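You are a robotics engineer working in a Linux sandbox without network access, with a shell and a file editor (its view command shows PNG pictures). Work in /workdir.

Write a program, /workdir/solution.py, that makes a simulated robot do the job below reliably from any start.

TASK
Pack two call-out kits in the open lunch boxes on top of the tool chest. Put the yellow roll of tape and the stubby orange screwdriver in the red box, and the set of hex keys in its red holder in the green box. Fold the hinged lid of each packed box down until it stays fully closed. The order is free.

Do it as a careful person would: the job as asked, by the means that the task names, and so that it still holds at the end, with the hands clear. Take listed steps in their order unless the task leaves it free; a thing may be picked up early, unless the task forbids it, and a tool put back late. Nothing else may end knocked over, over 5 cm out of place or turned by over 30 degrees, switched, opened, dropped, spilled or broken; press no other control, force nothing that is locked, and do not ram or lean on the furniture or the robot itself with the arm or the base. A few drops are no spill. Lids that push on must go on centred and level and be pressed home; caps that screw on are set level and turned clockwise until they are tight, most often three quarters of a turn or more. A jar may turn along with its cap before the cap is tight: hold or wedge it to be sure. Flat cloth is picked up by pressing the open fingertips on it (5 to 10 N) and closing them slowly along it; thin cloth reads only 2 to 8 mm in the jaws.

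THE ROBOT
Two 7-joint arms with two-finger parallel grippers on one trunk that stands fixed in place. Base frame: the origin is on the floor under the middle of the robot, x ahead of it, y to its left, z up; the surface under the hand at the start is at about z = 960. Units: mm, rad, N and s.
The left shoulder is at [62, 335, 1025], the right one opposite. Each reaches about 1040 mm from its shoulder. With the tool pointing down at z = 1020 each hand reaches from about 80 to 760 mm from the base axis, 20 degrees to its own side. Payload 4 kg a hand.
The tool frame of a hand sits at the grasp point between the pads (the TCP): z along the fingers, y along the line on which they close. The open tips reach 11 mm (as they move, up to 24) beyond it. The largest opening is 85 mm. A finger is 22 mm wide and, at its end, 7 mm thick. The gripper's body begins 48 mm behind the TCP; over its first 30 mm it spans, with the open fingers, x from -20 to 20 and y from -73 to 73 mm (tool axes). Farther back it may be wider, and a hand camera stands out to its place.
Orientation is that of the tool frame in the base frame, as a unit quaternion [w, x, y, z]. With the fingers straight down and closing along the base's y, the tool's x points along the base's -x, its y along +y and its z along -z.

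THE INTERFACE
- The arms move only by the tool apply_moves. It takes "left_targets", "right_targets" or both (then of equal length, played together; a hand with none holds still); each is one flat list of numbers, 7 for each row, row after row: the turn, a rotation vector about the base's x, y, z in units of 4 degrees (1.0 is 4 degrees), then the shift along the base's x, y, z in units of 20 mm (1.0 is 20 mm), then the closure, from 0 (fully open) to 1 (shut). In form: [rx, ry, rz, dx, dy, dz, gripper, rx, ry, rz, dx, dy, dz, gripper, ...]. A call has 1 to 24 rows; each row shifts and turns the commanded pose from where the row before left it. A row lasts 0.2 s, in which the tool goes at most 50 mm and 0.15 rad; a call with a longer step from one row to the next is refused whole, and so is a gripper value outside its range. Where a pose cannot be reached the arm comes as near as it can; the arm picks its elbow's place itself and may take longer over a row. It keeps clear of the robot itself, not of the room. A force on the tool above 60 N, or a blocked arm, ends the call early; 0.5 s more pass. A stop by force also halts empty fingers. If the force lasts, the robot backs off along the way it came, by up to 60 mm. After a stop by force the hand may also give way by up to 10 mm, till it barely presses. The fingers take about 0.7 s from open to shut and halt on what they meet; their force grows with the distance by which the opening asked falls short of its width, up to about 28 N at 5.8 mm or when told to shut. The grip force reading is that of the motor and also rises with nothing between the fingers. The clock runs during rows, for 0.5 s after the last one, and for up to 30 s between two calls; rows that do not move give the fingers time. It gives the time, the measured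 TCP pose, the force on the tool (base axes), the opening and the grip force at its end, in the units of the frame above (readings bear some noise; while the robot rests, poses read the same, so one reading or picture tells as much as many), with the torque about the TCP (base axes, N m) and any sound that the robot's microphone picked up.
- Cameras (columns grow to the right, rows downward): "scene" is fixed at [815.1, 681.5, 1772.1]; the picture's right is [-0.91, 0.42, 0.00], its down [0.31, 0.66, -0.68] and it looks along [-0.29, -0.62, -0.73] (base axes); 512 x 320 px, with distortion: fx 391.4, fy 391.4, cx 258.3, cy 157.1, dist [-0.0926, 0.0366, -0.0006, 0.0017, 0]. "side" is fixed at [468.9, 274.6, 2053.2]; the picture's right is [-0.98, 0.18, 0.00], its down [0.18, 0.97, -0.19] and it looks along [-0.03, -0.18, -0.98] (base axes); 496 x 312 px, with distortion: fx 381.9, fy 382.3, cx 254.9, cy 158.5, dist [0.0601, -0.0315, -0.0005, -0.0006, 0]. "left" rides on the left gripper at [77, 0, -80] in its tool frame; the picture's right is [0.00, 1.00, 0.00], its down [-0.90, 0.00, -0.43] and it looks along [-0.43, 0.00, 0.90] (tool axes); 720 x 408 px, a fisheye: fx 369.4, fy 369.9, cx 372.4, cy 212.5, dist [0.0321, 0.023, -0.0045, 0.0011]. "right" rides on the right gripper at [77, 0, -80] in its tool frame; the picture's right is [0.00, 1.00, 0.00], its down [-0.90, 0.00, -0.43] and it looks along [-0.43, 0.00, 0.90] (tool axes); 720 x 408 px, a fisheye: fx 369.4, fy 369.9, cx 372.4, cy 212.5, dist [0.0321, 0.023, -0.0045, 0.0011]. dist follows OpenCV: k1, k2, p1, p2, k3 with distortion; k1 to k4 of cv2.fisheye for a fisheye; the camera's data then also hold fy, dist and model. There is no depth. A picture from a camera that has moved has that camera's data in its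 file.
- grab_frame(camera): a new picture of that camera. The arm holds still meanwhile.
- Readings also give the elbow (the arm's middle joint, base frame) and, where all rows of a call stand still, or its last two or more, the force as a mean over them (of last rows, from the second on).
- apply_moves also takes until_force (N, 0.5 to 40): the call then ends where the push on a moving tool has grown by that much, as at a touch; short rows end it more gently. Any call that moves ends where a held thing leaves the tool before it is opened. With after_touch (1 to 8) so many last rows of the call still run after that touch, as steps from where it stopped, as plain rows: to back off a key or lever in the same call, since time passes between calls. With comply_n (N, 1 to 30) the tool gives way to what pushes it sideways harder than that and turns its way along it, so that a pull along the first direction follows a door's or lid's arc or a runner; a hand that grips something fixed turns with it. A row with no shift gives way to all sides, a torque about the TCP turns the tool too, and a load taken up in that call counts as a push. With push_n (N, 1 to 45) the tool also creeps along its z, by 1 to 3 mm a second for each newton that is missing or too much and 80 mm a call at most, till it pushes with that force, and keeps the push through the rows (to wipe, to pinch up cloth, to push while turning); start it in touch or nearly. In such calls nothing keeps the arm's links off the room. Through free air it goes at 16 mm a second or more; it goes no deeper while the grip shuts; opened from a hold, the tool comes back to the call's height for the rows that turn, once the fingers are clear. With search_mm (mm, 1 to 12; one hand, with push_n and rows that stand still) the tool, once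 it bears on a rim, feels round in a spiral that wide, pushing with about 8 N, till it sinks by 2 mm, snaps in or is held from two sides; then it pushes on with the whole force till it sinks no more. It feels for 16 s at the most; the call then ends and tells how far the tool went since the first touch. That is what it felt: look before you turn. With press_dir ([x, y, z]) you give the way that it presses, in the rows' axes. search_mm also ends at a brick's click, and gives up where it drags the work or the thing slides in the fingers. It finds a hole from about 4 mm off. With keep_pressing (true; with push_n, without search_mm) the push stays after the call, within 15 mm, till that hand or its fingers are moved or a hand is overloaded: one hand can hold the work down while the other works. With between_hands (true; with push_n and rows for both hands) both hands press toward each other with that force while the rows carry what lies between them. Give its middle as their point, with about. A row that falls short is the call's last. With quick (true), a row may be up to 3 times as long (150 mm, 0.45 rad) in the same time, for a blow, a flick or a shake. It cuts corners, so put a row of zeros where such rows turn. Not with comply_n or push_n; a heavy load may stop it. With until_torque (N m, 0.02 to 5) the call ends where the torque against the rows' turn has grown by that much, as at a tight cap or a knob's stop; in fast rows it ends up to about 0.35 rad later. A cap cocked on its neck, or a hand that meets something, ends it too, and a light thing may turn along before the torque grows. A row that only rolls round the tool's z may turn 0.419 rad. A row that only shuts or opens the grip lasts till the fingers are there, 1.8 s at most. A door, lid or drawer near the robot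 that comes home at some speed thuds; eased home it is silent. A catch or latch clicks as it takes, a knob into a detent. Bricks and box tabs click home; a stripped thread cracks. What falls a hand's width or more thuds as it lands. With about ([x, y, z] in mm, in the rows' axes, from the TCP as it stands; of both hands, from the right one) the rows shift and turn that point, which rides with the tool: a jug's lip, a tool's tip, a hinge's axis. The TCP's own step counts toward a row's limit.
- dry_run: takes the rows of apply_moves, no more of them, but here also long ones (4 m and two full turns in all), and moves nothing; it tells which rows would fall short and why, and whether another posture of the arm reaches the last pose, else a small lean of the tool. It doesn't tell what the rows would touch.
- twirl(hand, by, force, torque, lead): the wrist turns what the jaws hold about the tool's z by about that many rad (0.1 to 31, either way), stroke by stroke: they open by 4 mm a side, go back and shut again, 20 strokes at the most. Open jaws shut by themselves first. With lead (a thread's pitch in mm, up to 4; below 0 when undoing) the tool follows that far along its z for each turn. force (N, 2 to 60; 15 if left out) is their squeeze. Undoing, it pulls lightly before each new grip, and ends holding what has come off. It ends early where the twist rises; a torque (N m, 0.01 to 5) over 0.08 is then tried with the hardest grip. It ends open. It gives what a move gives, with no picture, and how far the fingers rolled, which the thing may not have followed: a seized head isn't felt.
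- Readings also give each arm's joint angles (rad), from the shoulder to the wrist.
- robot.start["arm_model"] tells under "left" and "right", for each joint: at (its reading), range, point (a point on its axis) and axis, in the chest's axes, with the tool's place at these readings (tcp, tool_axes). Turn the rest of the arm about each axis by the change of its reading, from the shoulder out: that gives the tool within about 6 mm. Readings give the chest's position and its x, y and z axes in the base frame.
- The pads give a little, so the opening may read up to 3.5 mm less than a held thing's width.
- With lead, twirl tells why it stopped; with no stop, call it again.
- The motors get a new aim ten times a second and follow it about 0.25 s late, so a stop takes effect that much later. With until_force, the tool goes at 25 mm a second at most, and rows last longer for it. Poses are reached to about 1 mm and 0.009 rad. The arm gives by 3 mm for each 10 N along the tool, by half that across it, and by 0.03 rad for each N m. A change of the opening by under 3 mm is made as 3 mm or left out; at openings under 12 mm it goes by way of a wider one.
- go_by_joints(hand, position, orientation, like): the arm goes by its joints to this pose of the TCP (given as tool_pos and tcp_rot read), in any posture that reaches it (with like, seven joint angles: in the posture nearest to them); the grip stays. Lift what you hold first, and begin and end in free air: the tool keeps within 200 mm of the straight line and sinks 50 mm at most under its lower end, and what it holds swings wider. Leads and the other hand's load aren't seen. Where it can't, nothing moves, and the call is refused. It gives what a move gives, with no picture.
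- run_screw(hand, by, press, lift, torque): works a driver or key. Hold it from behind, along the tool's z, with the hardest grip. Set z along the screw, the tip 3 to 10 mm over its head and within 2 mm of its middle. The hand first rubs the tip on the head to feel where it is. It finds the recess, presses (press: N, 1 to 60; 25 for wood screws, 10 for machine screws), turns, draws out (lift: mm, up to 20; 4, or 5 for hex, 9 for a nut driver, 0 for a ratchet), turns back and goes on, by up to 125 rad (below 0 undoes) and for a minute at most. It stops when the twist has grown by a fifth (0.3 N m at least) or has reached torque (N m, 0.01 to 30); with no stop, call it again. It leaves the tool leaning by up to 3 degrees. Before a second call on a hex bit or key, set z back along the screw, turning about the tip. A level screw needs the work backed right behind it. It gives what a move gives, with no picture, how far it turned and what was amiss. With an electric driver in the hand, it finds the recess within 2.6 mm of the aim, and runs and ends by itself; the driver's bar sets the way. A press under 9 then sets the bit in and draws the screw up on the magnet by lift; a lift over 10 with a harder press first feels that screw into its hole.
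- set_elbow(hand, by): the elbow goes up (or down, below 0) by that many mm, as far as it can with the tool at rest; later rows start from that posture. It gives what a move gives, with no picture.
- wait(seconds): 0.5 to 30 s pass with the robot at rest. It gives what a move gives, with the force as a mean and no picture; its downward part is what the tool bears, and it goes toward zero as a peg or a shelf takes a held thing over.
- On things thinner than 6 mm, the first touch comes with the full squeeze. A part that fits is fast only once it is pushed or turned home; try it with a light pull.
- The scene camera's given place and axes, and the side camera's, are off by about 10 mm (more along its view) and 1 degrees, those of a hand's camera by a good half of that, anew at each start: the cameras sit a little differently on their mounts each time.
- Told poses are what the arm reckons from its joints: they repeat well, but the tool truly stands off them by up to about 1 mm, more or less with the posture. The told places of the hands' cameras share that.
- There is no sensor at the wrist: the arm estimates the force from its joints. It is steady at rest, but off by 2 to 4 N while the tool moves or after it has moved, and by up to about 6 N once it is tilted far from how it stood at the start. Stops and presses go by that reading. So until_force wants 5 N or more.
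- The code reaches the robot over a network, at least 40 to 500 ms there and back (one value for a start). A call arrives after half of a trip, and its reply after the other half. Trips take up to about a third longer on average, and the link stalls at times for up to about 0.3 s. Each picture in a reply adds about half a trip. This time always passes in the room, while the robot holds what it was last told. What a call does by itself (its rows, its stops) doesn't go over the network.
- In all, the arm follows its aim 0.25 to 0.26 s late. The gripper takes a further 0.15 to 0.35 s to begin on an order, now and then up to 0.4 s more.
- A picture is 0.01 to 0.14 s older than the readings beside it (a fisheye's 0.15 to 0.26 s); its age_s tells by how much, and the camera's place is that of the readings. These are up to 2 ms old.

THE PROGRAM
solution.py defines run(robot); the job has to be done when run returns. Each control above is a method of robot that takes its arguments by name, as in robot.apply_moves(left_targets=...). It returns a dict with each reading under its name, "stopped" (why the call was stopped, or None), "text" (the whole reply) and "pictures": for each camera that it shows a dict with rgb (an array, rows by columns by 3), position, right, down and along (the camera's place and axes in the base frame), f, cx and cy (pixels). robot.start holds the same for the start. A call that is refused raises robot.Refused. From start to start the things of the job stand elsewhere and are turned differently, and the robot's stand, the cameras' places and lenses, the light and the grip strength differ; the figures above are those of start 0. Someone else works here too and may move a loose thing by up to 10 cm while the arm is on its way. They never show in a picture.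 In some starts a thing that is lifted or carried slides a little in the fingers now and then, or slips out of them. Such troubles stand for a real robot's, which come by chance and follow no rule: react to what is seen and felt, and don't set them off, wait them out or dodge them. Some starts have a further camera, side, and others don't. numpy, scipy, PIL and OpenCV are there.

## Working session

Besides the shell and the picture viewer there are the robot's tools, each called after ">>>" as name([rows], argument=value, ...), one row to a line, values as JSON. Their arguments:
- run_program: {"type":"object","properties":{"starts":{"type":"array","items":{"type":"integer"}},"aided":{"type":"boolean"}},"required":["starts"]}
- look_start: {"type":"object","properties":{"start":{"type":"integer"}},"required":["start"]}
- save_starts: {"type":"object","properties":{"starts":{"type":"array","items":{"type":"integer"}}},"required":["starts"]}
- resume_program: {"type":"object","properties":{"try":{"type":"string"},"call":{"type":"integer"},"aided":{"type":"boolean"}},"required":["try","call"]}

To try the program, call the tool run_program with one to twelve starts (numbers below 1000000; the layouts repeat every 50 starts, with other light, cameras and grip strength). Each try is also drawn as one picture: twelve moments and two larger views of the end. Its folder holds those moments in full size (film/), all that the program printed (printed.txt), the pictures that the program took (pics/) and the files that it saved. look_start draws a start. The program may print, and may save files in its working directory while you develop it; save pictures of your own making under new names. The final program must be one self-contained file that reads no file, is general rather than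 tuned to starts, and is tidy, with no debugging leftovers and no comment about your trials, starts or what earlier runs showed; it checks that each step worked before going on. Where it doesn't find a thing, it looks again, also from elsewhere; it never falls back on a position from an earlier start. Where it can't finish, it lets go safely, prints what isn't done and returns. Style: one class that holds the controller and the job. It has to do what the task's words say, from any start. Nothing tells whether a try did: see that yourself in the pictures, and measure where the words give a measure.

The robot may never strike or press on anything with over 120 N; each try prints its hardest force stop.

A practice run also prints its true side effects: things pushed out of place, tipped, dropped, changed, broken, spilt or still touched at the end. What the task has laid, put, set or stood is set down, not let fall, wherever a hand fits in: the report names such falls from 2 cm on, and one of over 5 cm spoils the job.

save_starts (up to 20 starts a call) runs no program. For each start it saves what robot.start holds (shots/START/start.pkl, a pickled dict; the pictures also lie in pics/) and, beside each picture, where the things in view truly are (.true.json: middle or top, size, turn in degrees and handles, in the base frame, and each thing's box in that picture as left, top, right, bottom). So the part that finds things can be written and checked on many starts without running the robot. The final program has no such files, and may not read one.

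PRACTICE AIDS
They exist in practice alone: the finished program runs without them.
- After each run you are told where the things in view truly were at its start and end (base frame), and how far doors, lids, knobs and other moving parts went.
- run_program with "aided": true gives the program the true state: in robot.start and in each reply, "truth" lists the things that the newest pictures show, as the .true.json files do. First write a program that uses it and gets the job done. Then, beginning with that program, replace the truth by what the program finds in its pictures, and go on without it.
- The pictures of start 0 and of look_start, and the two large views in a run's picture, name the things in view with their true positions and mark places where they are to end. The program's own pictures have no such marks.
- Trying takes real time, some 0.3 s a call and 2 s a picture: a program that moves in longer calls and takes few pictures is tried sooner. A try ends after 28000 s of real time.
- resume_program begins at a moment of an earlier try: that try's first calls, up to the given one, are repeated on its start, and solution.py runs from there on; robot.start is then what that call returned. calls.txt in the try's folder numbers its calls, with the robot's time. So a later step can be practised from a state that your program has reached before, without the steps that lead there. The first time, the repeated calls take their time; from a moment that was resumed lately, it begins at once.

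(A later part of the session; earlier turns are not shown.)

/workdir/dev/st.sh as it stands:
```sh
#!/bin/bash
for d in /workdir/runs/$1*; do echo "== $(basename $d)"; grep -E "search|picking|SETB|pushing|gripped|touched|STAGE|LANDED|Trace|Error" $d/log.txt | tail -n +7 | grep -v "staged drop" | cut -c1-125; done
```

>>> run_program(starts=[300,301,302,303,304,305,307,321,325,328,331,334], aided=true)

```text
start 300: the program ran to its end; ended at 650 s after 345 calls; force stops 0; side effects: none; picture: runs/024_start300/film.png
truly, at the start (base frame, mm): insulating tape middle [419.0, 58.0, 969.0], turned -31.0 degrees; lunch box middle [638.0, 273.0, 981.0], turned -125.0 degrees; stubby screwdriver middle [531.0, 113.0, 976.0], turned -180.0 degrees; lunch box lid middle [730.0, 209.0, 1070.0], turned to 105.0 degrees (shut 0.0, open 105.0); hex key set middle [470.0, -104.0, 974.0], turned 169.0 degrees; lunch box middle [679.0, -81.0, 981.0], turned -134.0 degrees; second lunch box lid middle [760.0, -158.0, 1070.0], turned to 105.0 degrees (shut 0.0, open 105.0); top tool chest drawer middle [511.0, 50.0, 872.0], slid to 0.0 (shut 0.0, open 375.0)
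truly, at the end (base frame, mm): insulating tape middle [620.0, 229.0, 973.0], turned 69.0 degrees; lunch box middle [638.0, 273.0, 981.0], turned -125.0 degrees; stubby screwdriver middle [633.0, 299.0, 980.0], turned -165.0 degrees; lunch box lid middle [636.0, 274.0, 1027.0], turned to -0.0 degrees (shut 0.0, open 105.0); hex key set middle [672.0, -89.0, 978.0], turned -134.0 degrees; lunch box middle [679.0, -81.0, 981.0], turned -134.0 degrees; second lunch box lid middle [677.0, -79.0, 1027.0], turned to -0.0 degrees (shut 0.0, open 105.0)
truly, parts that move: lunch box lid turns from 0 (shut) to 105 (open) degrees: 105 at the start, -0 to 105 on the way, -0 at the end; second lunch box lid turns from 0 (shut) to 105 (open) degrees: 105 at the start, -0 to 105 on the way, -0 at the end; top tool chest drawer slides from 0 (shut) to 375 (open) mm: 0 at the start, 0 to 0 on the way, 0 at the end; second tool chest drawer slides from 0 (shut) to 375 (open) mm: 0 at the start, 0 to 0 on the way, 0 at the end; third tool chest drawer slides from 0 (shut) to 375 (open) mm: 0 at the start, 0 to 0 on the way, 0 at the end; fourth tool chest drawer slides from 0 (shut) to 375 (open) mm: 0 at the start, 0 to 0 on the way, 0 at the end; top left relay cabinet drawer slides from 0 (shut) to 125 (open) mm: 0 at the start, 0 to 0 on the way, 0 at the end; second left relay cabinet drawer slides from 0 (shut) to 125 (open) mm: 0 at the start, 0 to 0 on the way, 0 at the end
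Setback: the screwdriver slipped out of the fingers.
Setback: the screwdriver slipped out of the fingers.
Setback: the screwdriver slipped out of the fingers.
Both kits are packed and shut.
shut [True, True] t 649.5

start 301: the program ran to its end; ended at 278 s after 147 calls; force stops 0; side effects: none; picture: runs/024_start301/film.png
truly, at the start (base frame, mm): insulating tape middle [432.0, 142.0, 969.0], turned 9.0 degrees; lunch box middle [666.0, 235.0, 981.0], turned 172.0 degrees; stubby screwdriver middle [430.0, 1.0, 976.0], turned -114.0 degrees; lunch box lid middle [650.0, 124.0, 1070.0], turned to 105.0 degrees (shut 0.0, open 105.0); hex key set middle [418.0, -265.0, 974.0], turned 105.0 degrees; lunch box middle [587.0, -210.0, 981.0], turned 80.0 degrees; second lunch box lid middle [477.0, -190.0, 1070.0], turned to 105.0 degrees (shut 0.0, open 105.0); top tool chest drawer middle [461.0, 0.0, 872.0], slid to 0.0 (shut 0.0, open 375.0)
truly, at the end (base frame, mm): insulating tape middle [709.0, 218.0, 973.0], turned -74.0 degrees; lunch box middle [667.0, 235.0, 981.0], turned 172.0 degrees; stubby screwdriver middle [620.0, 233.0, 980.0], turned -143.0 degrees; lunch box lid middle [667.0, 237.0, 1027.0], turned to -0.0 degrees (shut 0.0, open 105.0); hex key set middle [587.0, -202.0, 978.0], turned 79.0 degrees; lunch box middle [587.0, -210.0, 981.0], turned 80.0 degrees; second lunch box lid middle [590.0, -211.0, 1027.0], turned to -0.0 degrees (shut 0.0, open 105.0)
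truly, parts that move: lunch box lid turns from 0 (shut) to 105 (open) degrees: 105 at the start, -0 to 105 on the way, -0 at the end; second lunch box lid turns from 0 (shut) to 105 (open) degrees: 105 at the start, -0 to 105 on the way, -0 at the end; top tool chest drawer slides from 0 (shut) to 375 (open) mm: 0 at the start, 0 to 0 on the way, 0 at the end; shredder lid turns from 0 (shut) to 92 (open) degrees: -0 at the start, -0 to -0 on the way, -0 at the end; top left relay cabinet drawer slides from 0 (shut) to 125 (open) mm: 0 at the start, 0 to 0 on the way, 0 at the end; second left relay cabinet drawer slides from 0 (shut) to 125 (open) mm: 0 at the start, 0 to 0 on the way, 0 at the end; third left relay cabinet drawer slides from 0 (shut) to 125 (open) mm: 0 at the start, 0 to 0 on the way, 0 at the end; top second relay cabinet drawer slides from 0 (shut) to 125 (open) mm: 0 at the start, 0 to 0 on the way, 0 at the end
Both kits are packed and shut.
shut [True, True] t 277.5

start 302: the program ran to its end; ended at 304 s after 143 calls; force stops 0; side effects: none; picture: runs/024_start302/film.png
truly, at the start (base frame, mm): insulating tape middle [581.0, 297.0, 969.0], turned 73.0 degrees; lunch box middle [775.0, 134.0, 981.0], turned -7.0 degrees; stubby screwdriver middle [575.0, -46.0, 976.0], turned 88.0 degrees; lunch box lid middle [789.0, 245.0, 1070.0], turned to 105.0 degrees (shut 0.0, open 105.0); hex key set middle [478.0, -139.0, 974.0], turned -86.0 degrees; lunch box middle [753.0, -123.0, 981.0], turned 180.0 degrees; second lunch box lid middle [752.0, -235.0, 1070.0], turned to 105.0 degrees (shut 0.0, open 105.0)
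truly, at the end (base frame, mm): insulating tape middle [817.0, 117.0, 973.0], turned -9.0 degrees; lunch box middle [775.0, 134.0, 981.0], turned -7.0 degrees; stubby screwdriver middle [729.0, 139.0, 980.0], turned 126.0 degrees; lunch box lid middle [775.0, 131.0, 1027.0], turned to -0.0 degrees (shut 0.0, open 105.0); hex key set middle [752.0, -125.0, 978.0], turned 179.0 degrees; lunch box middle [753.0, -123.0, 981.0], turned 180.0 degrees; second lunch box lid middle [753.0, -120.0, 1027.0], turned to -0.0 degrees (shut 0.0, open 105.0)
truly, parts that move: lunch box lid turns from 0 (shut) to 105 (open) degrees: 105 at the start, -0 to 105 on the way, -0 at the end; second lunch box lid turns from 0 (shut) to 105 (open) degrees: 105 at the start, -0 to 105 on the way, -0 at the end; top tool chest drawer slides from 0 (shut) to 375 (open) mm: 0 at the start, 0 to 0 on the way, 0 at the end; top left relay cabinet drawer slides from 0 (shut) to 125 (open) mm: 0 at the start, 0 to 0 on the way, 0 at the end; second left relay cabinet drawer slides from 0 (shut) to 125 (open) mm: 0 at the start, 0 to 0 on the way, 0 at the end; top second relay cabinet drawer slides from 0 (shut) to 125 (open) mm: 0 at the start, 0 to 0 on the way, 0 at the end; second second relay cabinet drawer slides from 0 (shut) to 125 (open) mm: 0 at the start, 0 to 0 on the way, 0 at the end; top third relay cabinet drawer slides from 0 (shut) to 125 (open) mm: 0 at the start, 0 to 0 on the way, 0 at the end
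Both kits are packed and shut.
shut [True, True] t 303.9

start 303: the program ran to its end; ended at 293 s after 141 calls; force stops 0; side effects: none; picture: runs/024_start303/film.png
truly, at the start (base frame, mm): insulating tape middle [732.0, 241.0, 969.0], turned 30.0 degrees; lunch box middle [758.0, 61.0, 981.0], turned -3.0 degrees; stubby screwdriver middle [580.0, -41.0, 976.0], turned -138.0 degrees; lunch box lid middle [764.0, 173.0, 1070.0], turned to 105.0 degrees (shut 0.0, open 105.0); hex key set middle [515.0, -225.0, 974.0], turned 145.0 degrees; lunch box middle [774.0, -191.0, 981.0], turned 153.0 degrees; second lunch box lid middle [722.0, -290.0, 1070.0], turned to 105.0 degrees (shut 0.0, open 105.0)
truly, at the end (base frame, mm): insulating tape middle [801.0, 47.0, 973.0], turned 86.0 degrees; lunch box middle [758.0, 61.0, 981.0], turned -3.0 degrees; stubby screwdriver middle [711.0, 53.0, 980.0], turned -138.0 degrees; lunch box lid middle [758.0, 58.0, 1027.0], turned to -0.0 degrees (shut 0.0, open 105.0); hex key set middle [762.0, -187.0, 978.0], turned 152.0 degrees; lunch box middle [774.0, -191.0, 981.0], turned 153.0 degrees; second lunch box lid middle [775.0, -189.0, 1027.0], turned to -0.0 degrees (shut 0.0, open 105.0)
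truly, parts that move: lunch box lid turns from 0 (shut) to 105 (open) degrees: 105 at the start, -0 to 105 on the way, -0 at the end; second lunch box lid turns from 0 (shut) to 105 (open) degrees: 105 at the start, -0 to 105 on the way, -0 at the end; top tool chest drawer slides from 0 (shut) to 375 (open) mm: 0 at the start, 0 to 0 on the way, 0 at the end; top left relay cabinet drawer slides from 0 (shut) to 125 (open) mm: 0 at the start, 0 to 0 on the way, 0 at the end; second left relay cabinet drawer slides from 0 (shut) to 125 (open) mm: 0 at the start, 0 to 0 on the way, 0 at the end; top second relay cabinet drawer slides from 0 (shut) to 125 (open) mm: 0 at the start, 0 to 0 on the way, 0 at the end; label printer lid turns from 0 (shut) to 92 (open) degrees: -0 at the start, -0 to -0 on the way, -0 at the end; shredder lid turns from 0 (shut) to 92 (open) degrees: -0 at the start, -0 to -0 on the way, -0 at the end
Both kits are packed and shut.
shut [True, True] t 293.0

start 304: the program ran to its end; ended at 354 s after 148 calls; force stops 0; side effects: none; picture: runs/024_start304/film.png
truly, at the start (base frame, mm): insulating tape middle [449.0, -19.0, 969.0], turned 43.0 degrees; lunch box middle [495.0, 229.0, 981.0], turned 4.0 degrees; stubby screwdriver middle [663.0, -54.0, 976.0], turned 14.0 degrees; lunch box lid middle [486.0, 340.0, 1070.0], turned to 105.0 degrees (shut 0.0, open 105.0); hex key set middle [450.0, -231.0, 974.0], turned 70.0 degrees; lunch box middle [623.0, -229.0, 981.0], turned -29.0 degrees; second lunch box lid middle [677.0, -131.0, 1070.0], turned to 105.0 degrees (shut 0.0, open 105.0); top tool chest drawer middle [511.0, 0.0, 872.0], slid to 0.0 (shut 0.0, open 375.0)
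truly, at the end (base frame, mm): insulating tape middle [449.0, 238.0, 973.0], turned 3.0 degrees; lunch box middle [495.0, 229.0, 981.0], turned 4.0 degrees; stubby screwdriver middle [537.0, 244.0, 980.0], turned 53.0 degrees; lunch box lid middle [496.0, 227.0, 1027.0], turned to -0.0 degrees (shut 0.0, open 105.0); hex key set middle [621.0, -230.0, 978.0], turned -29.0 degrees; lunch box middle [623.0, -229.0, 981.0], turned -29.0 degrees; second lunch box lid middle [622.0, -232.0, 1027.0], turned to -0.0 degrees (shut 0.0, open 105.0)
truly, parts that move: lunch box lid turns from 0 (shut) to 105 (open) degrees: 105 at the start, -0 to 105 on the way, -0 at the end; second lunch box lid turns from 0 (shut) to 105 (open) degrees: 105 at the start, -0 to 105 on the way, -0 at the end; top tool chest drawer slides from 0 (shut) to 375 (open) mm: 0 at the start, 0 to 0 on the way, 0 at the end; second tool chest drawer slides from 0 (shut) to 375 (open) mm: 0 at the start, 0 to 0 on the way, 0 at the end; top left relay cabinet drawer slides from 0 (shut) to 125 (open) mm: 0 at the start, 0 to 0 on the way, 0 at the end; third tool chest drawer slides from 0 (shut) to 375 (open) mm: 0 at the start, 0 to 0 on the way, 0 at the end; second left relay cabinet drawer slides from 0 (shut) to 125 (open) mm: 0 at the start, 0 to 0 on the way, 0 at the end; top second relay cabinet drawer slides from 0 (shut) to 125 (open) mm: 0 at the start, 0 to 0 on the way, 0 at the end
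Both kits are packed and shut.
shut [True, True] t 353.9

start 305: the program ran to its end; ended at 282 s after 146 calls; force stops 0; side effects: none; picture: runs/024_start305/film.png
truly, at the start (base frame, mm): insulating tape middle [426.0, 221.0, 969.0], turned -168.0 degrees; lunch box middle [649.0, 192.0, 981.0], turned 73.0 degrees; stubby screwdriver middle [632.0, -66.0, 976.0], turned 6.0 degrees; lunch box lid middle [542.0, 225.0, 1070.0], turned to 105.0 degrees (shut 0.0, open 105.0); hex key set middle [494.0, 9.0, 974.0], turned -142.0 degrees; lunch box middle [651.0, -224.0, 981.0], turned -32.0 degrees; second lunch box lid middle [711.0, -130.0, 1070.0], turned to 105.0 degrees (shut 0.0, open 105.0); top tool chest drawer middle [511.0, 0.0, 872.0], slid to 0.0 (shut 0.0, open 375.0)
truly, at the end (base frame, mm): insulating tape middle [672.0, 231.0, 973.0], turned -140.0 degrees; lunch box middle [650.0, 192.0, 981.0], turned 73.0 degrees; stubby screwdriver middle [649.0, 156.0, 980.0], turned 28.0 degrees; lunch box lid middle [652.0, 191.0, 1027.0], turned to -0.0 degrees (shut 0.0, open 105.0); hex key set middle [642.0, -218.0, 978.0], turned 163.0 degrees; lunch box middle [651.0, -224.0, 981.0], turned -32.0 degrees; second lunch box lid middle [650.0, -226.0, 1027.0], turned to -0.0 degrees (shut 0.0, open 105.0)
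truly, parts that move: lunch box lid turns from 0 (shut) to 105 (open) degrees: 105 at the start, -0 to 105 on the way, -0 at the end; second lunch box lid turns from 0 (shut) to 105 (open) degrees: 105 at the start, -0 to 105 on the way, -0 at the end; top tool chest drawer slides from 0 (shut) to 375 (open) mm: 0 at the start, 0 to 0 on the way, 0 at the end; top left relay cabinet drawer slides from 0 (shut) to 125 (open) mm: 0 at the start, 0 to 0 on the way, 0 at the end; second left relay cabinet drawer slides from 0 (shut) to 125 (open) mm: 0 at the start, 0 to 0 on the way, 0 at the end; top second relay cabinet drawer slides from 0 (shut) to 125 (open) mm: 0 at the start, 0 to 0 on the way, 0 at the end; third left relay cabinet drawer slides from 0 (shut) to 125 (open) mm: 0 at the start, 0 to 0 on the way, 0 at the end; bottom left relay cabinet drawer slides from 0 (shut) to 125 (open) mm: 0 at the start, 0 to 0 on the way, 0 at the end
Both kits are packed and shut.
shut [True, True] t 281.9

start 307: the program ran to its end; ended at 411 s after 235 calls; force stops 0; side effects: none; picture: runs/024_start307/film.png
truly, at the start (base frame, mm): insulating tape middle [480.0, 84.0, 969.0], turned -47.0 degrees; lunch box middle [564.0, 235.0, 981.0], turned 176.0 degrees; stubby screwdriver middle [572.0, -20.0, 976.0], turned -9.0 degrees; lunch box lid middle [555.0, 123.0, 1070.0], turned to 105.0 degrees (shut 0.0, open 105.0); hex key set middle [698.0, -85.0, 974.0], turned 4.0 degrees; lunch box middle [612.0, -253.0, 981.0], turned 12.0 degrees; second lunch box lid middle [589.0, -144.0, 1070.0], turned to 105.0 degrees (shut 0.0, open 105.0); top tool chest drawer middle [561.0, 0.0, 872.0], slid to 0.0 (shut 0.0, open 375.0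)
truly, at the end (base frame, mm): insulating tape middle [521.0, 231.0, 973.0], turned 161.0 degrees; lunch box middle [564.0, 235.0, 981.0], turned 176.0 degrees; stubby screwdriver middle [614.0, 226.0, 978.0], turned -44.0 degrees; lunch box lid middle [564.0, 238.0, 1027.0], turned to -0.0 degrees (shut 0.0, open 105.0); hex key set middle [637.0, -284.0, 978.0], turned -5.0 degrees; lunch box middle [616.0, -259.0, 981.0], turned 7.0 degrees; second lunch box lid middle [616.0, -262.0, 1027.0], turned to -0.0 degrees (shut 0.0, open 105.0)
truly, parts that move: lunch box lid turns from 0 (shut) to 105 (open) degrees: 105 at the start, -0 to 105 on the way, -0 at the end; second lunch box lid turns from 0 (shut) to 105 (open) degrees: 105 at the start, -0 to 105 on the way, -0 at the end; top tool chest drawer slides from 0 (shut) to 375 (open) mm: 0 at the start, 0 to 0 on the way, 0 at the end; second tool chest drawer slides from 0 (shut) to 375 (open) mm: 0 at the start, 0 to 0 on the way, 0 at the end; third tool chest drawer slides from 0 (shut) to 375 (open) mm: 0 at the start, 0 to 0 on the way, 0 at the end; fourth tool chest drawer slides from 0 (shut) to 375 (open) mm: 0 at the start, 0 to 0 on the way, 0 at the end; top left relay cabinet drawer slides from 0 (shut) to 125 (open) mm: 0 at the start, 0 to 0 on the way, 0 at the end; second left relay cabinet drawer slides from 0 (shut) to 125 (open) mm: 0 at the start, 0 to 0 on the way, 0 at the end
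Setback: the screwdriver is not where it was.
Setback: the screwdriver is not where it was.
Setback: the screwdriver slipped out of the fingers.
Setback: the hex key set is not where it was.
Setback: the green box is not where it was.
Both kits are packed and shut.
shut [True, True] t 411.2

start 321: the program ran to its end; ended at 355 s after 159 calls; force stops 0; side effects: none; picture: runs/024_start321/film.png
truly, at the start (base frame, mm): insulating tape middle [497.0, 152.0, 969.0], turned 127.0 degrees; lunch box middle [683.0, 239.0, 981.0], turned 20.0 degrees; stubby screwdriver middle [476.0, 2.0, 976.0], turned -14.0 degrees; lunch box lid middle [645.0, 344.0, 1070.0], turned to 105.0 degrees (shut 0.0, open 105.0); hex key set middle [453.0, -147.0, 974.0], turned 145.0 degrees; lunch box middle [714.0, -216.0, 981.0], turned -102.0 degrees; second lunch box lid middle [823.0, -239.0, 1070.0], turned to 105.0 degrees (shut 0.0, open 105.0)
truly, at the end (base frame, mm): insulating tape middle [727.0, 244.0, 973.0], turned 101.0 degrees; lunch box middle [683.0, 239.0, 981.0], turned 20.0 degrees; stubby screwdriver middle [644.0, 214.0, 980.0], turned -114.0 degrees; lunch box lid middle [684.0, 236.0, 1027.0], turned to -0.0 degrees (shut 0.0, open 105.0); hex key set middle [711.0, -228.0, 978.0], turned -132.0 degrees; lunch box middle [713.0, -217.0, 981.0], turned -102.0 degrees; second lunch box lid middle [710.0, -217.0, 1027.0], turned to -0.0 degrees (shut 0.0, open 105.0)
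truly, parts that move: lunch box lid turns from 0 (shut) to 105 (open) degrees: 105 at the start, -0 to 105 on the way, -0 at the end; second lunch box lid turns from 0 (shut) to 105 (open) degrees: 105 at the start, -0 to 105 on the way, -0 at the end; top tool chest drawer slides from 0 (shut) to 375 (open) mm: 0 at the start, 0 to 0 on the way, 0 at the end; top left relay cabinet drawer slides from 0 (shut) to 125 (open) mm: 0 at the start, 0 to 0 on the way, 0 at the end; second left relay cabinet drawer slides from 0 (shut) to 125 (open) mm: 0 at the start, 0 to 0 on the way, 0 at the end; top second relay cabinet drawer slides from 0 (shut) to 125 (open) mm: 0 at the start, 0 to 0 on the way, 0 at the end; third left relay cabinet drawer slides from 0 (shut) to 125 (open) mm: 0 at the start, 0 to 0 on the way, 0 at the end; second second relay cabinet drawer slides from 0 (shut) to 125 (open) mm: 0 at the start, 0 to 0 on the way, 0 at the end
Setback: the screwdriver is not where it was.
Both kits are packed and shut.
shut [True, True] t 354.8

start 325: the program ran to its end; ended at 273 s after 143 calls; force stops 0; side effects: none; picture: runs/024_start325/film.png
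truly, at the start (base frame, mm): insulating tape middle [451.0, 159.0, 969.0], turned -52.0 degrees; lunch box middle [718.0, 99.0, 981.0], turned -26.0 degrees; stubby screwdriver middle [507.0, -81.0, 976.0], turned 29.0 degrees; lunch box lid middle [766.0, 200.0, 1070.0], turned to 105.0 degrees (shut 0.0, open 105.0); hex key set middle [454.0, -220.0, 974.0], turned 105.0 degrees; lunch box middle [620.0, -271.0, 981.0], turned -3.0 degrees; second lunch box lid middle [627.0, -160.0, 1070.0], turned to 105.0 degrees (shut 0.0, open 105.0); top tool chest drawer middle [511.0, -50.0, 872.0], slid to 0.0 (shut 0.0, open 375.0)
truly, at the end (base frame, mm): insulating tape middle [671.0, 110.0, 973.0], turned -108.0 degrees; lunch box middle [718.0, 99.0, 981.0], turned -26.0 degrees; stubby screwdriver middle [765.0, 99.0, 980.0], turned 7.0 degrees; lunch box lid middle [717.0, 96.0, 1027.0], turned to -0.0 degrees (shut 0.0, open 105.0); hex key set middle [617.0, -270.0, 978.0], turned -4.0 degrees; lunch box middle [620.0, -271.0, 981.0], turned -3.0 degrees; second lunch box lid middle [620.0, -274.0, 1027.0], turned to -0.0 degrees (shut 0.0, open 105.0)
truly, parts that move: lunch box lid turns from 0 (shut) to 105 (open) degrees: 105 at the start, -0 to 105 on the way, -0 at the end; second lunch box lid turns from 0 (shut) to 105 (open) degrees: 105 at the start, -0 to 105 on the way, -0 at the end; top tool chest drawer slides from 0 (shut) to 375 (open) mm: 0 at the start, 0 to 0 on the way, 0 at the end; top left relay cabinet drawer slides from 0 (shut) to 125 (open) mm: 0 at the start, 0 to 0 on the way, 0 at the end; second left relay cabinet drawer slides from 0 (shut) to 125 (open) mm: 0 at the start, 0 to 0 on the way, 0 at the end; top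 second relay cabinet drawer slides from 0 (shut) to 125 (open) mm: 0 at the start, 0 to 0 on the way, 0 at the end; third left relay cabinet drawer slides from 0 (shut) to 125 (open) mm: 0 at the start, 0 to 0 on the way, 0 at the end; second second relay cabinet drawer slides from 0 (shut) to 125 (open) mm: 0 at the start, 0 to 0 on the way, 0 at the end
Both kits are packed and shut.
shut [True, True] t 272.9

start 328: the program ran to its end; ended at 278 s after 152 calls; force stops 0; side effects: none; picture: runs/024_start328/film.png
truly, at the start (base frame, mm): insulating tape middle [586.0, 196.0, 969.0], turned -82.0 degrees; lunch box middle [758.0, 192.0, 981.0], turned -164.0 degrees; stubby screwdriver middle [560.0, 101.0, 976.0], turned -151.0 degrees; lunch box lid middle [788.0, 84.0, 1070.0], turned to 105.0 degrees (shut 0.0, open 105.0); hex key set middle [507.0, -28.0, 974.0], turned -29.0 degrees; lunch box middle [629.0, -246.0, 981.0], turned -117.0 degrees; second lunch box lid middle [728.0, -297.0, 1070.0], turned to 105.0 degrees (shut 0.0, open 105.0); top tool chest drawer middle [561.0, -50.0, 872.0], slid to 0.0 (shut 0.0, open 375.0)
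truly, at the end (base frame, mm): insulating tape middle [802.0, 194.0, 973.0], turned -139.0 degrees; lunch box middle [758.0, 192.0, 981.0], turned -164.0 degrees; stubby screwdriver middle [711.0, 187.0, 980.0], turned 150.0 degrees; lunch box lid middle [758.0, 195.0, 1027.0], turned to -0.0 degrees (shut 0.0, open 105.0); hex key set middle [629.0, -240.0, 978.0], turned 63.0 degrees; lunch box middle [629.0, -246.0, 981.0], turned -117.0 degrees; second lunch box lid middle [627.0, -245.0, 1027.0], turned to -0.0 degrees (shut 0.0, open 105.0)
truly, parts that move: lunch box lid turns from 0 (shut) to 105 (open) degrees: 105 at the start, -0 to 105 on the way, -0 at the end; second lunch box lid turns from 0 (shut) to 105 (open) degrees: 105 at the start, -0 to 105 on the way, -0 at the end; top tool chest drawer slides from 0 (shut) to 375 (open) mm: 0 at the start, 0 to 0 on the way, 0 at the end; second tool chest drawer slides from 0 (shut) to 375 (open) mm: 0 at the start, 0 to 0 on the way, 0 at the end; top left relay cabinet drawer slides from 0 (shut) to 125 (open) mm: 0 at the start, 0 to 0 on the way, 0 at the end; top second relay cabinet drawer slides from 0 (shut) to 125 (open) mm: 0 at the start, 0 to 0 on the way, 0 at the end; second left relay cabinet drawer slides from 0 (shut) to 125 (open) mm: 0 at the start, 0 to 0 on the way, 0 at the end; second second relay cabinet drawer slides from 0 (shut) to 125 (open) mm: 0 at the start, 0 to 0 on the way, 0 at the end
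Setback: the hex key set is not where it was.
Both kits are packed and shut.
shut [True, True] t 277.9

start 331: the program ran to its end; ended at 329 s after 148 calls; force stops 0; side effects: none; picture: runs/024_start331/film.png
truly, at the start (base frame, mm): insulating tape middle [625.0, 201.0, 969.0], turned -91.0 degrees; lunch box middle [773.0, 192.0, 981.0], turned -111.0 degrees; stubby screwdriver middle [482.0, 184.0, 976.0], turned 36.0 degrees; lunch box lid middle [877.0, 151.0, 1070.0], turned to 105.0 degrees (shut 0.0, open 105.0); hex key set middle [494.0, -110.0, 974.0], turned -84.0 degrees; lunch box middle [700.0, -166.0, 981.0], turned -32.0 degrees; second lunch box lid middle [759.0, -71.0, 1070.0], turned to 105.0 degrees (shut 0.0, open 105.0)
truly, at the end (base frame, mm): insulating tape middle [799.0, 231.0, 973.0], turned -37.0 degrees; lunch box middle [773.0, 192.0, 981.0], turned -111.0 degrees; stubby screwdriver middle [755.0, 158.0, 980.0], turned -171.0 degrees; lunch box lid middle [771.0, 193.0, 1027.0], turned to -0.0 degrees (shut 0.0, open 105.0); hex key set middle [690.0, -161.0, 978.0], turned 163.0 degrees; lunch box middle [700.0, -166.0, 981.0], turned -32.0 degrees; second lunch box lid middle [699.0, -168.0, 1027.0], turned to -0.0 degrees (shut 0.0, open 105.0)
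truly, parts that move: lunch box lid turns from 0 (shut) to 105 (open) degrees: 105 at the start, -0 to 105 on the way, -0 at the end; second lunch box lid turns from 0 (shut) to 105 (open) degrees: 105 at the start, -0 to 105 on the way, -0 at the end; top tool chest drawer slides from 0 (shut) to 375 (open) mm: 0 at the start, 0 to 0 on the way, 0 at the end; second tool chest drawer slides from 0 (shut) to 375 (open) mm: 0 at the start, 0 to 0 on the way, 0 at the end; top left relay cabinet drawer slides from 0 (shut) to 125 (open) mm: 0 at the start, 0 to 0 on the way, 0 at the end; second left relay cabinet drawer slides from 0 (shut) to 125 (open) mm: 0 at the start, 0 to 0 on the way, 0 at the end; third left relay cabinet drawer slides from 0 (shut) to 125 (open) mm: 0 at the start, 0 to 0 on the way, 0 at the end; top second relay cabinet drawer slides from 0 (shut) to 125 (open) mm: 0 at the start, 0 to 0 on the way, 0 at the end
Both kits are packed and shut.
shut [True, True] t 329.1

start 334: the program ran to its end; ended at 568 s after 244 calls; force stops 0; side effects: none; picture: runs/024_start334/film.png
truly, at the start (base frame, mm): insulating tape middle [487.0, 212.0, 969.0], turned 153.0 degrees; lunch box middle [656.0, 210.0, 981.0], turned 110.0 degrees; stubby screwdriver middle [441.0, 50.0, 976.0], turned 54.0 degrees; lunch box lid middle [551.0, 171.0, 1070.0], turned to 105.0 degrees (shut 0.0, open 105.0); hex key set middle [449.0, -264.0, 974.0], turned -114.0 degrees; lunch box middle [634.0, -103.0, 981.0], turned -171.0 degrees; second lunch box lid middle [652.0, -214.0, 1070.0], turned to 105.0 degrees (shut 0.0, open 105.0); top tool chest drawer middle [511.0, 0.0, 872.0], slid to 0.0 (shut 0.0, open 375.0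)
truly, at the end (base frame, mm): insulating tape middle [663.0, 167.0, 973.0], turned 139.0 degrees; lunch box middle [656.0, 210.0, 981.0], turned 110.0 degrees; stubby screwdriver middle [631.0, 247.0, 978.0], turned 160.0 degrees; lunch box lid middle [659.0, 211.0, 1027.0], turned to -0.0 degrees (shut 0.0, open 105.0); hex key set middle [635.0, -103.0, 978.0], turned -171.0 degrees; lunch box middle [634.0, -103.0, 981.0], turned -171.0 degrees; second lunch box lid middle [634.0, -100.0, 1027.0], turned to -0.0 degrees (shut 0.0, open 105.0)
truly, parts that move: lunch box lid turns from 0 (shut) to 105 (open) degrees: 105 at the start, -0 to 105 on the way, -0 at the end; second lunch box lid turns from 0 (shut) to 105 (open) degrees: 105 at the start, -0 to 105 on the way, -0 at the end; top tool chest drawer slides from 0 (shut) to 375 (open) mm: 0 at the start, 0 to 0 on the way, 0 at the end; second tool chest drawer slides from 0 (shut) to 375 (open) mm: 0 at the start, 0 to 0 on the way, 0 at the end; top left relay cabinet drawer slides from 0 (shut) to 125 (open) mm: 0 at the start, 0 to 0 on the way, 0 at the end; second left relay cabinet drawer slides from 0 (shut) to 125 (open) mm: 0 at the start, 0 to 0 on the way, 0 at the end; third tool chest drawer slides from 0 (shut) to 375 (open) mm: 0 at the start, 0 to 0 on the way, 0 at the end; fourth tool chest drawer slides from 0 (shut) to 375 (open) mm: 0 at the start, 0 to 0 on the way, 0 at the end
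Setback: the hex key set slipped out of the fingers.
Setback: the screwdriver slipped out of the fingers.
Setback: the tape is not where it was.
Both kits are packed and shut.
shut [True, True] t 567.9
```

```bash
cd /workdir/dev; python3 summ.py 024 | cut -c1-230; ./st.sh 024_start300; ./st.sh 024_start307
```

```text
024_start300 first [0.9, 0.97, 0.96, 0.91, 0.84, 0.8] srch 17 cost [0.5, 1.0, 0.9, 3.1, 5.8, 3.1] fold [1.63, 1.71] held [0.9, 0.6, 6.0] [1.0, 0.0, 67.0] touch ['0.84', '0.70', '10.10'] press ['2.30T', '1.53T'] room 22.32  shut [T
       103   194s    !! apply_moves stopped: stopped in row 8 (left hand): the held thing left the tool; the commanded pose is now the  []
       103   196s    load at [ 529.2  112.  1029.3] gap 0.00
       104   197s SETBACK RuntimeError('the screwdriver slipped out of the fingers')
       146   269s    !! apply_moves stopped: stopped in row 12 (left hand): the held thing left the tool; the commanded pose is now the []
       146   272s    load at [ 472.1  221.5 1035.1] gap 0.00
       147   273s SETBACK RuntimeError('the screwdriver slipped out of the fingers')
       218   397s  pushing screwdriver left 8.03 [ -37.1 -114.1    0. ] [  7.6 -40.5 -11.6]
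       270   512s    !! apply_moves stopped: stopped in row 5 (left hand): the held thing left the tool; the commanded pose is now the  []
       270   514s    load at [ 570.7  199.8 1040.6] gap 0.00
       271   515s SETBACK RuntimeError('the screwdriver slipped out of the fingers')
024_start301 first [0.94, 0.94, 0.99, 0.91, 0.68, 0.86] srch 6 cost [0.8, 1.2, 4.2] fold [0.95, 0.85] held [0.8, 0.5, 1.3] [0.0, 0.0, 0.0] touch ['0.50', '1.00', '1.26'] press ['1.98T', '1.53T'] room 12.39  shut [True, True] pic
024_start302 first [0.91, 0.95, 0.95, 0.89, 0.88, 0.93] srch 6 cost [1.3, 2.5, 2.7] fold [0.99, 1.06] held [1.0, 1.6, 0.3] [0.0, 4.0, 0.0] touch ['0.41', '2.95', '0.82'] press ['1.40T', '2.00T'] room 14.42  shut [True, True] pic
024_start303 first [0.92, 0.94, 0.96, 0.92, 0.74, 0.59] srch 6 cost [0.9, 1.4, 6.1] fold [1.58, 0.99] held [1.1, 1.4, 1.2] [0.0, 0.0, 1.0] touch ['0.51', '0.81', '0.65'] press ['0.30T', '2.40T'] room 20.24  shut [True, True] pic
024_start304 first [0.93, 0.96, 0.96, 0.93, 0.83, 0.83] srch 6 cost [1.0, 1.1, 1.7] fold [1.11, 0.86] held [0.5, 1.7, 1.8] [1.0, 0.0, 0.0] touch ['1.21', '1.44', '0.91'] press ['1.53T', '0.32T'] room 22.63  shut [True, True] pic
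024_start305 first [0.93, 0.96, 0.92, 0.91, 0.84, 0.89] srch 6 cost [0.4, 3.0, 3.2] fold [1.16, 0.89] held [3.9, 0.3, 0.6] [1.0, 0.0, 18.0] touch ['5.30', '1.30', '0.77'] press ['1.33T', '2.18T'] room 15.25  shut [True, True] pic
024_start307 first [0.96, 0.84, 1.0, 0.94, 0.81, 0.9] srch 9 cost [0.8, 2.3, 2.7, 2.7, 4.1, 3.0, 4.6] fold [0.91, 0.95] held [3.4, 6.3, 8.0, 8.1, 8.3] [61.0, 1.0, 0.0, 0.0, 0.0] touch ['2.30', '7.59', '0.71'] press ['0.42T', '1.23
        30    66s SETBACK RuntimeError('the screwdriver is not where it was')
        38    76s SETBACK RuntimeError('the screwdriver is not where it was')
        56    95s    !! apply_moves stopped: stopped in row 6 (left hand): the held thing left the tool; the commanded pose is now the  []
        57    97s SETBACK RuntimeError('the screwdriver slipped out of the fingers')
       160   281s  pushing hex key set left 8.85 [107.3 -53.8   0. ] [  40.2  -19.6 -105.6]
       179   327s SETBACK RuntimeError('the hex key set is not where it was')
       200   350s SETBACK RuntimeError('the green box is not where it was')
024_start321 first [0.88, 0.94, 0.97, 0.87, 0.88, 0.86] srch 7 cost [0.8, 1.1, 0.9, 1.2] fold [6.41, 0.85] held [2.0, 0.7, 0.3] [1.0, 5.0, 0.0] touch ['0.84', '1.34', '1.54'] press ['2.28T', '1.58T'] room 25.07  shut [True, True] 
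        27    74s SETBACK RuntimeError('the screwdriver is not where it was')
024_start325 first [0.93, 0.92, 0.88, 0.92, 0.85, 0.92] srch 6 cost [1.3, 1.7, 1.6] fold [0.94, 1.16] held [1.3, 1.9, 2.4] [0.0, 0.0, 1.0] touch ['-0.03', '1.04', '1.01'] press ['1.73T', '2.38T'] room 23.22  shut [True, True] pic
024_start328 first [0.91, 0.94, 0.9, 0.89, 0.8, 0.92] srch 7 cost [0.5, 0.6, 1.1, 1.8] fold [1.92, 1.17] held [4.2, 0.9, 1.3] [1.0, 4.0, 1.0] touch ['4.90', '1.11', '1.10'] press ['1.63T', '2.68T'] room 19.6  shut [True, True] pic
        26    64s SETBACK RuntimeError('the hex key set is not where it was')
024_start331 first [0.87, 0.95, 0.7, 0.83, 0.84, 0.82] srch 6 cost [0.9, 1.6, 5.1] fold [1.32, 2.72] held [1.1, 1.2, 0.5] [0.0, 1.0, 9.0] touch ['0.54', '0.82', '2.15'] press ['2.17T', '1.58T'] room 28.27  shut [True, True] pic
024_start334 first [0.94, 0.94, 0.96, 0.92, 0.78, 0.88] srch 9 cost [0.7, 1.0, 2.1, 0.8, 2.7, 5.6] fold [0.91, 0.77] held [1.0, 3.4, 2.1] [0.0, 79.0, 0.0] touch ['1.54', '2.04', '2.29'] press ['2.08T', '3.28T'] room 14.33  shut [T
        36    93s    !! apply_moves stopped: stopped in row 7 (right hand): the held thing left the tool; the commanded pose is now the []
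        36    96s    load at [ 447.7 -264.1 1030.1] gap 0.00
        37    97s SETBACK RuntimeError('the hex key set slipped out of the fingers')
       126   299s    !! apply_moves stopped: stopped in row 9 (left hand): the held thing left the tool; the commanded pose is now the  []
       126   301s    load at [ 478.6   84.2 1072.5] gap 0.80
       127   303s SETBACK RuntimeError('the screwdriver slipped out of the fingers')
       190   442s SETBACK RuntimeError('the tape is not where it was')
== 024_start300
 21    45s  picking hex key set right 0 0.20 0.30 10.00 0.00 0.00 68 [ 0.  0. 70.]
 35    74s  gripped hex key set 35.90
 43    90s  touched 0.84
 53   104s    search socket 0.60 0.38 [819.5 -75.  960. ] h0/0.53 slant 0
 60   120s    search socket 0.37 0.94 [509.  139.5 960. ] h0/0.53 slant 0
 80   157s    search socket 0.84 1.00 [730.  121.5 960. ] h0/0.53 slant 0
 88   175s  picking screwdriver left -1 0.33 0.66 20.00 0.00 -25.00 68 [ 0.  0. 70.]
102   194s  gripped screwdriver 35.60
104   197s SETBACK RuntimeError('the screwdriver slipped out of the fingers')
128   235s    search screwdriver 0.94 1.00 [484.8 165.1 960. ] h33/0.58 slant 0
128   235s  picking screwdriver left -1 0.26 0.61 -10.00 0.00 -25.00 68 [ 0.  0. 70.]
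144   267s  gripped screwdriver 31.60
147   273s SETBACK RuntimeError('the screwdriver slipped out of the fingers')
170   309s    search screwdriver 0.67 0.98 [523.7 221.6 960. ] h33/0.58 slant 32
170   309s    search socket 0.82 1.00 [729.5 121.  960. ] h0/0.53 slant 0
170   309s  picking tape left 1 2.27 0.80 -20.00 0.00 0.00 85.00 [23.9  0.  65.8]
184   333s  gripped tape 62.10
192   349s  touched 0.70
218   397s    search screwdriver 0.67 0.98 [524.7 218.8 960. ] h33/0.58 slant 32
218   397s  pushing screwdriver left 8.03 [ -37.1 -114.1    0. ] [  7.6 -40.5 -11.6]
253   485s    search screwdriver 0.89 1.00 [552.6 166.1 960. ] h33/0.58 slant 0
253   485s  picking screwdriver left 0 4.97 0.88 10.00 -9.00 -25.00 44 [-14.9  -6.5  68.1]
268   510s  gripped screwdriver 36.50
271   515s SETBACK RuntimeError('the screwdriver slipped out of the fingers')
294   554s    search screwdriver 0.79 0.99 [400.5 224.9 960. ] h33/0.58 slant 18
294   554s  picking screwdriver left 0 2.42 0.69 0.00 0.00 -25.00 68 [ 0.  0. 70.]
309   579s  gripped screwdriver 37.30
317   592s  touched 10.10
328   610s    search socket 0.32 0.91 [831.5 150.  960. ] h0/0.53 slant 0
335   625s    search socket 0.95 0.93 [728.5 122.  960. ] h0/0.53 slant 0
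== 024_start307
 21    44s  picking screwdriver left -1 0.22 0.60 0.00 0.00 -21.00 68 [ 0.  0. 70.]
 30    66s    search screwdriver 0.80 0.71 [645.6  25.5 960. ] h33/0.58 slant 0
 30    66s SETBACK RuntimeError('the screwdriver is not where it was')
 34    70s  picking screwdriver left -1 1.78 0.55 0.00 -9.00 -21.00 68 [-8.4 -7.  69.1]
 38    76s SETBACK RuntimeError('the screwdriver is not where it was')
 42    78s  picking screwdriver left -1 2.13 0.57 10.00 -18.00 -21.00 68 [-19.9 -14.3  65.6]
 55    95s  gripped screwdriver 36.00
 57    97s SETBACK RuntimeError('the screwdriver slipped out of the fingers')
 81   135s    search screwdriver 0.94 1.00 [644.5  30.7 960. ] h33/0.58 slant 0
 81   135s  picking screwdriver left -1 2.16 0.57 10.00 -18.00 -21.00 68 [-19.7 -14.6  65.6]
 97   164s  gripped screwdriver 32.80
106   182s  touched 2.30
111   187s  picking tape left 0 2.56 1.54 -30.00 0.00 0.00 80 [-15.7  -9.1  67.6]
126   213s  gripped tape 60.50
135   233s  touched 7.59
160   281s  pushing hex key set left 8.85 [107.3 -53.8   0. ] [  40.2  -19.6 -105.6]
172   312s  picking hex key set right 0 2.71 0.30 28.00 0.00 16.00 68 [ 0.  0. 70.]
179   327s SETBACK RuntimeError('the hex key set is not where it was')
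183   330s  picking hex key set right 0 4.26 0.30 28.00 0.00 32.00 68 [ 0.  0. 70.]
194   339s    search green box 0.73 112.25
195   344s  gripped hex key set 36.00
200   350s SETBACK RuntimeError('the green box is not where it was')
210   363s  touched 0.71
```

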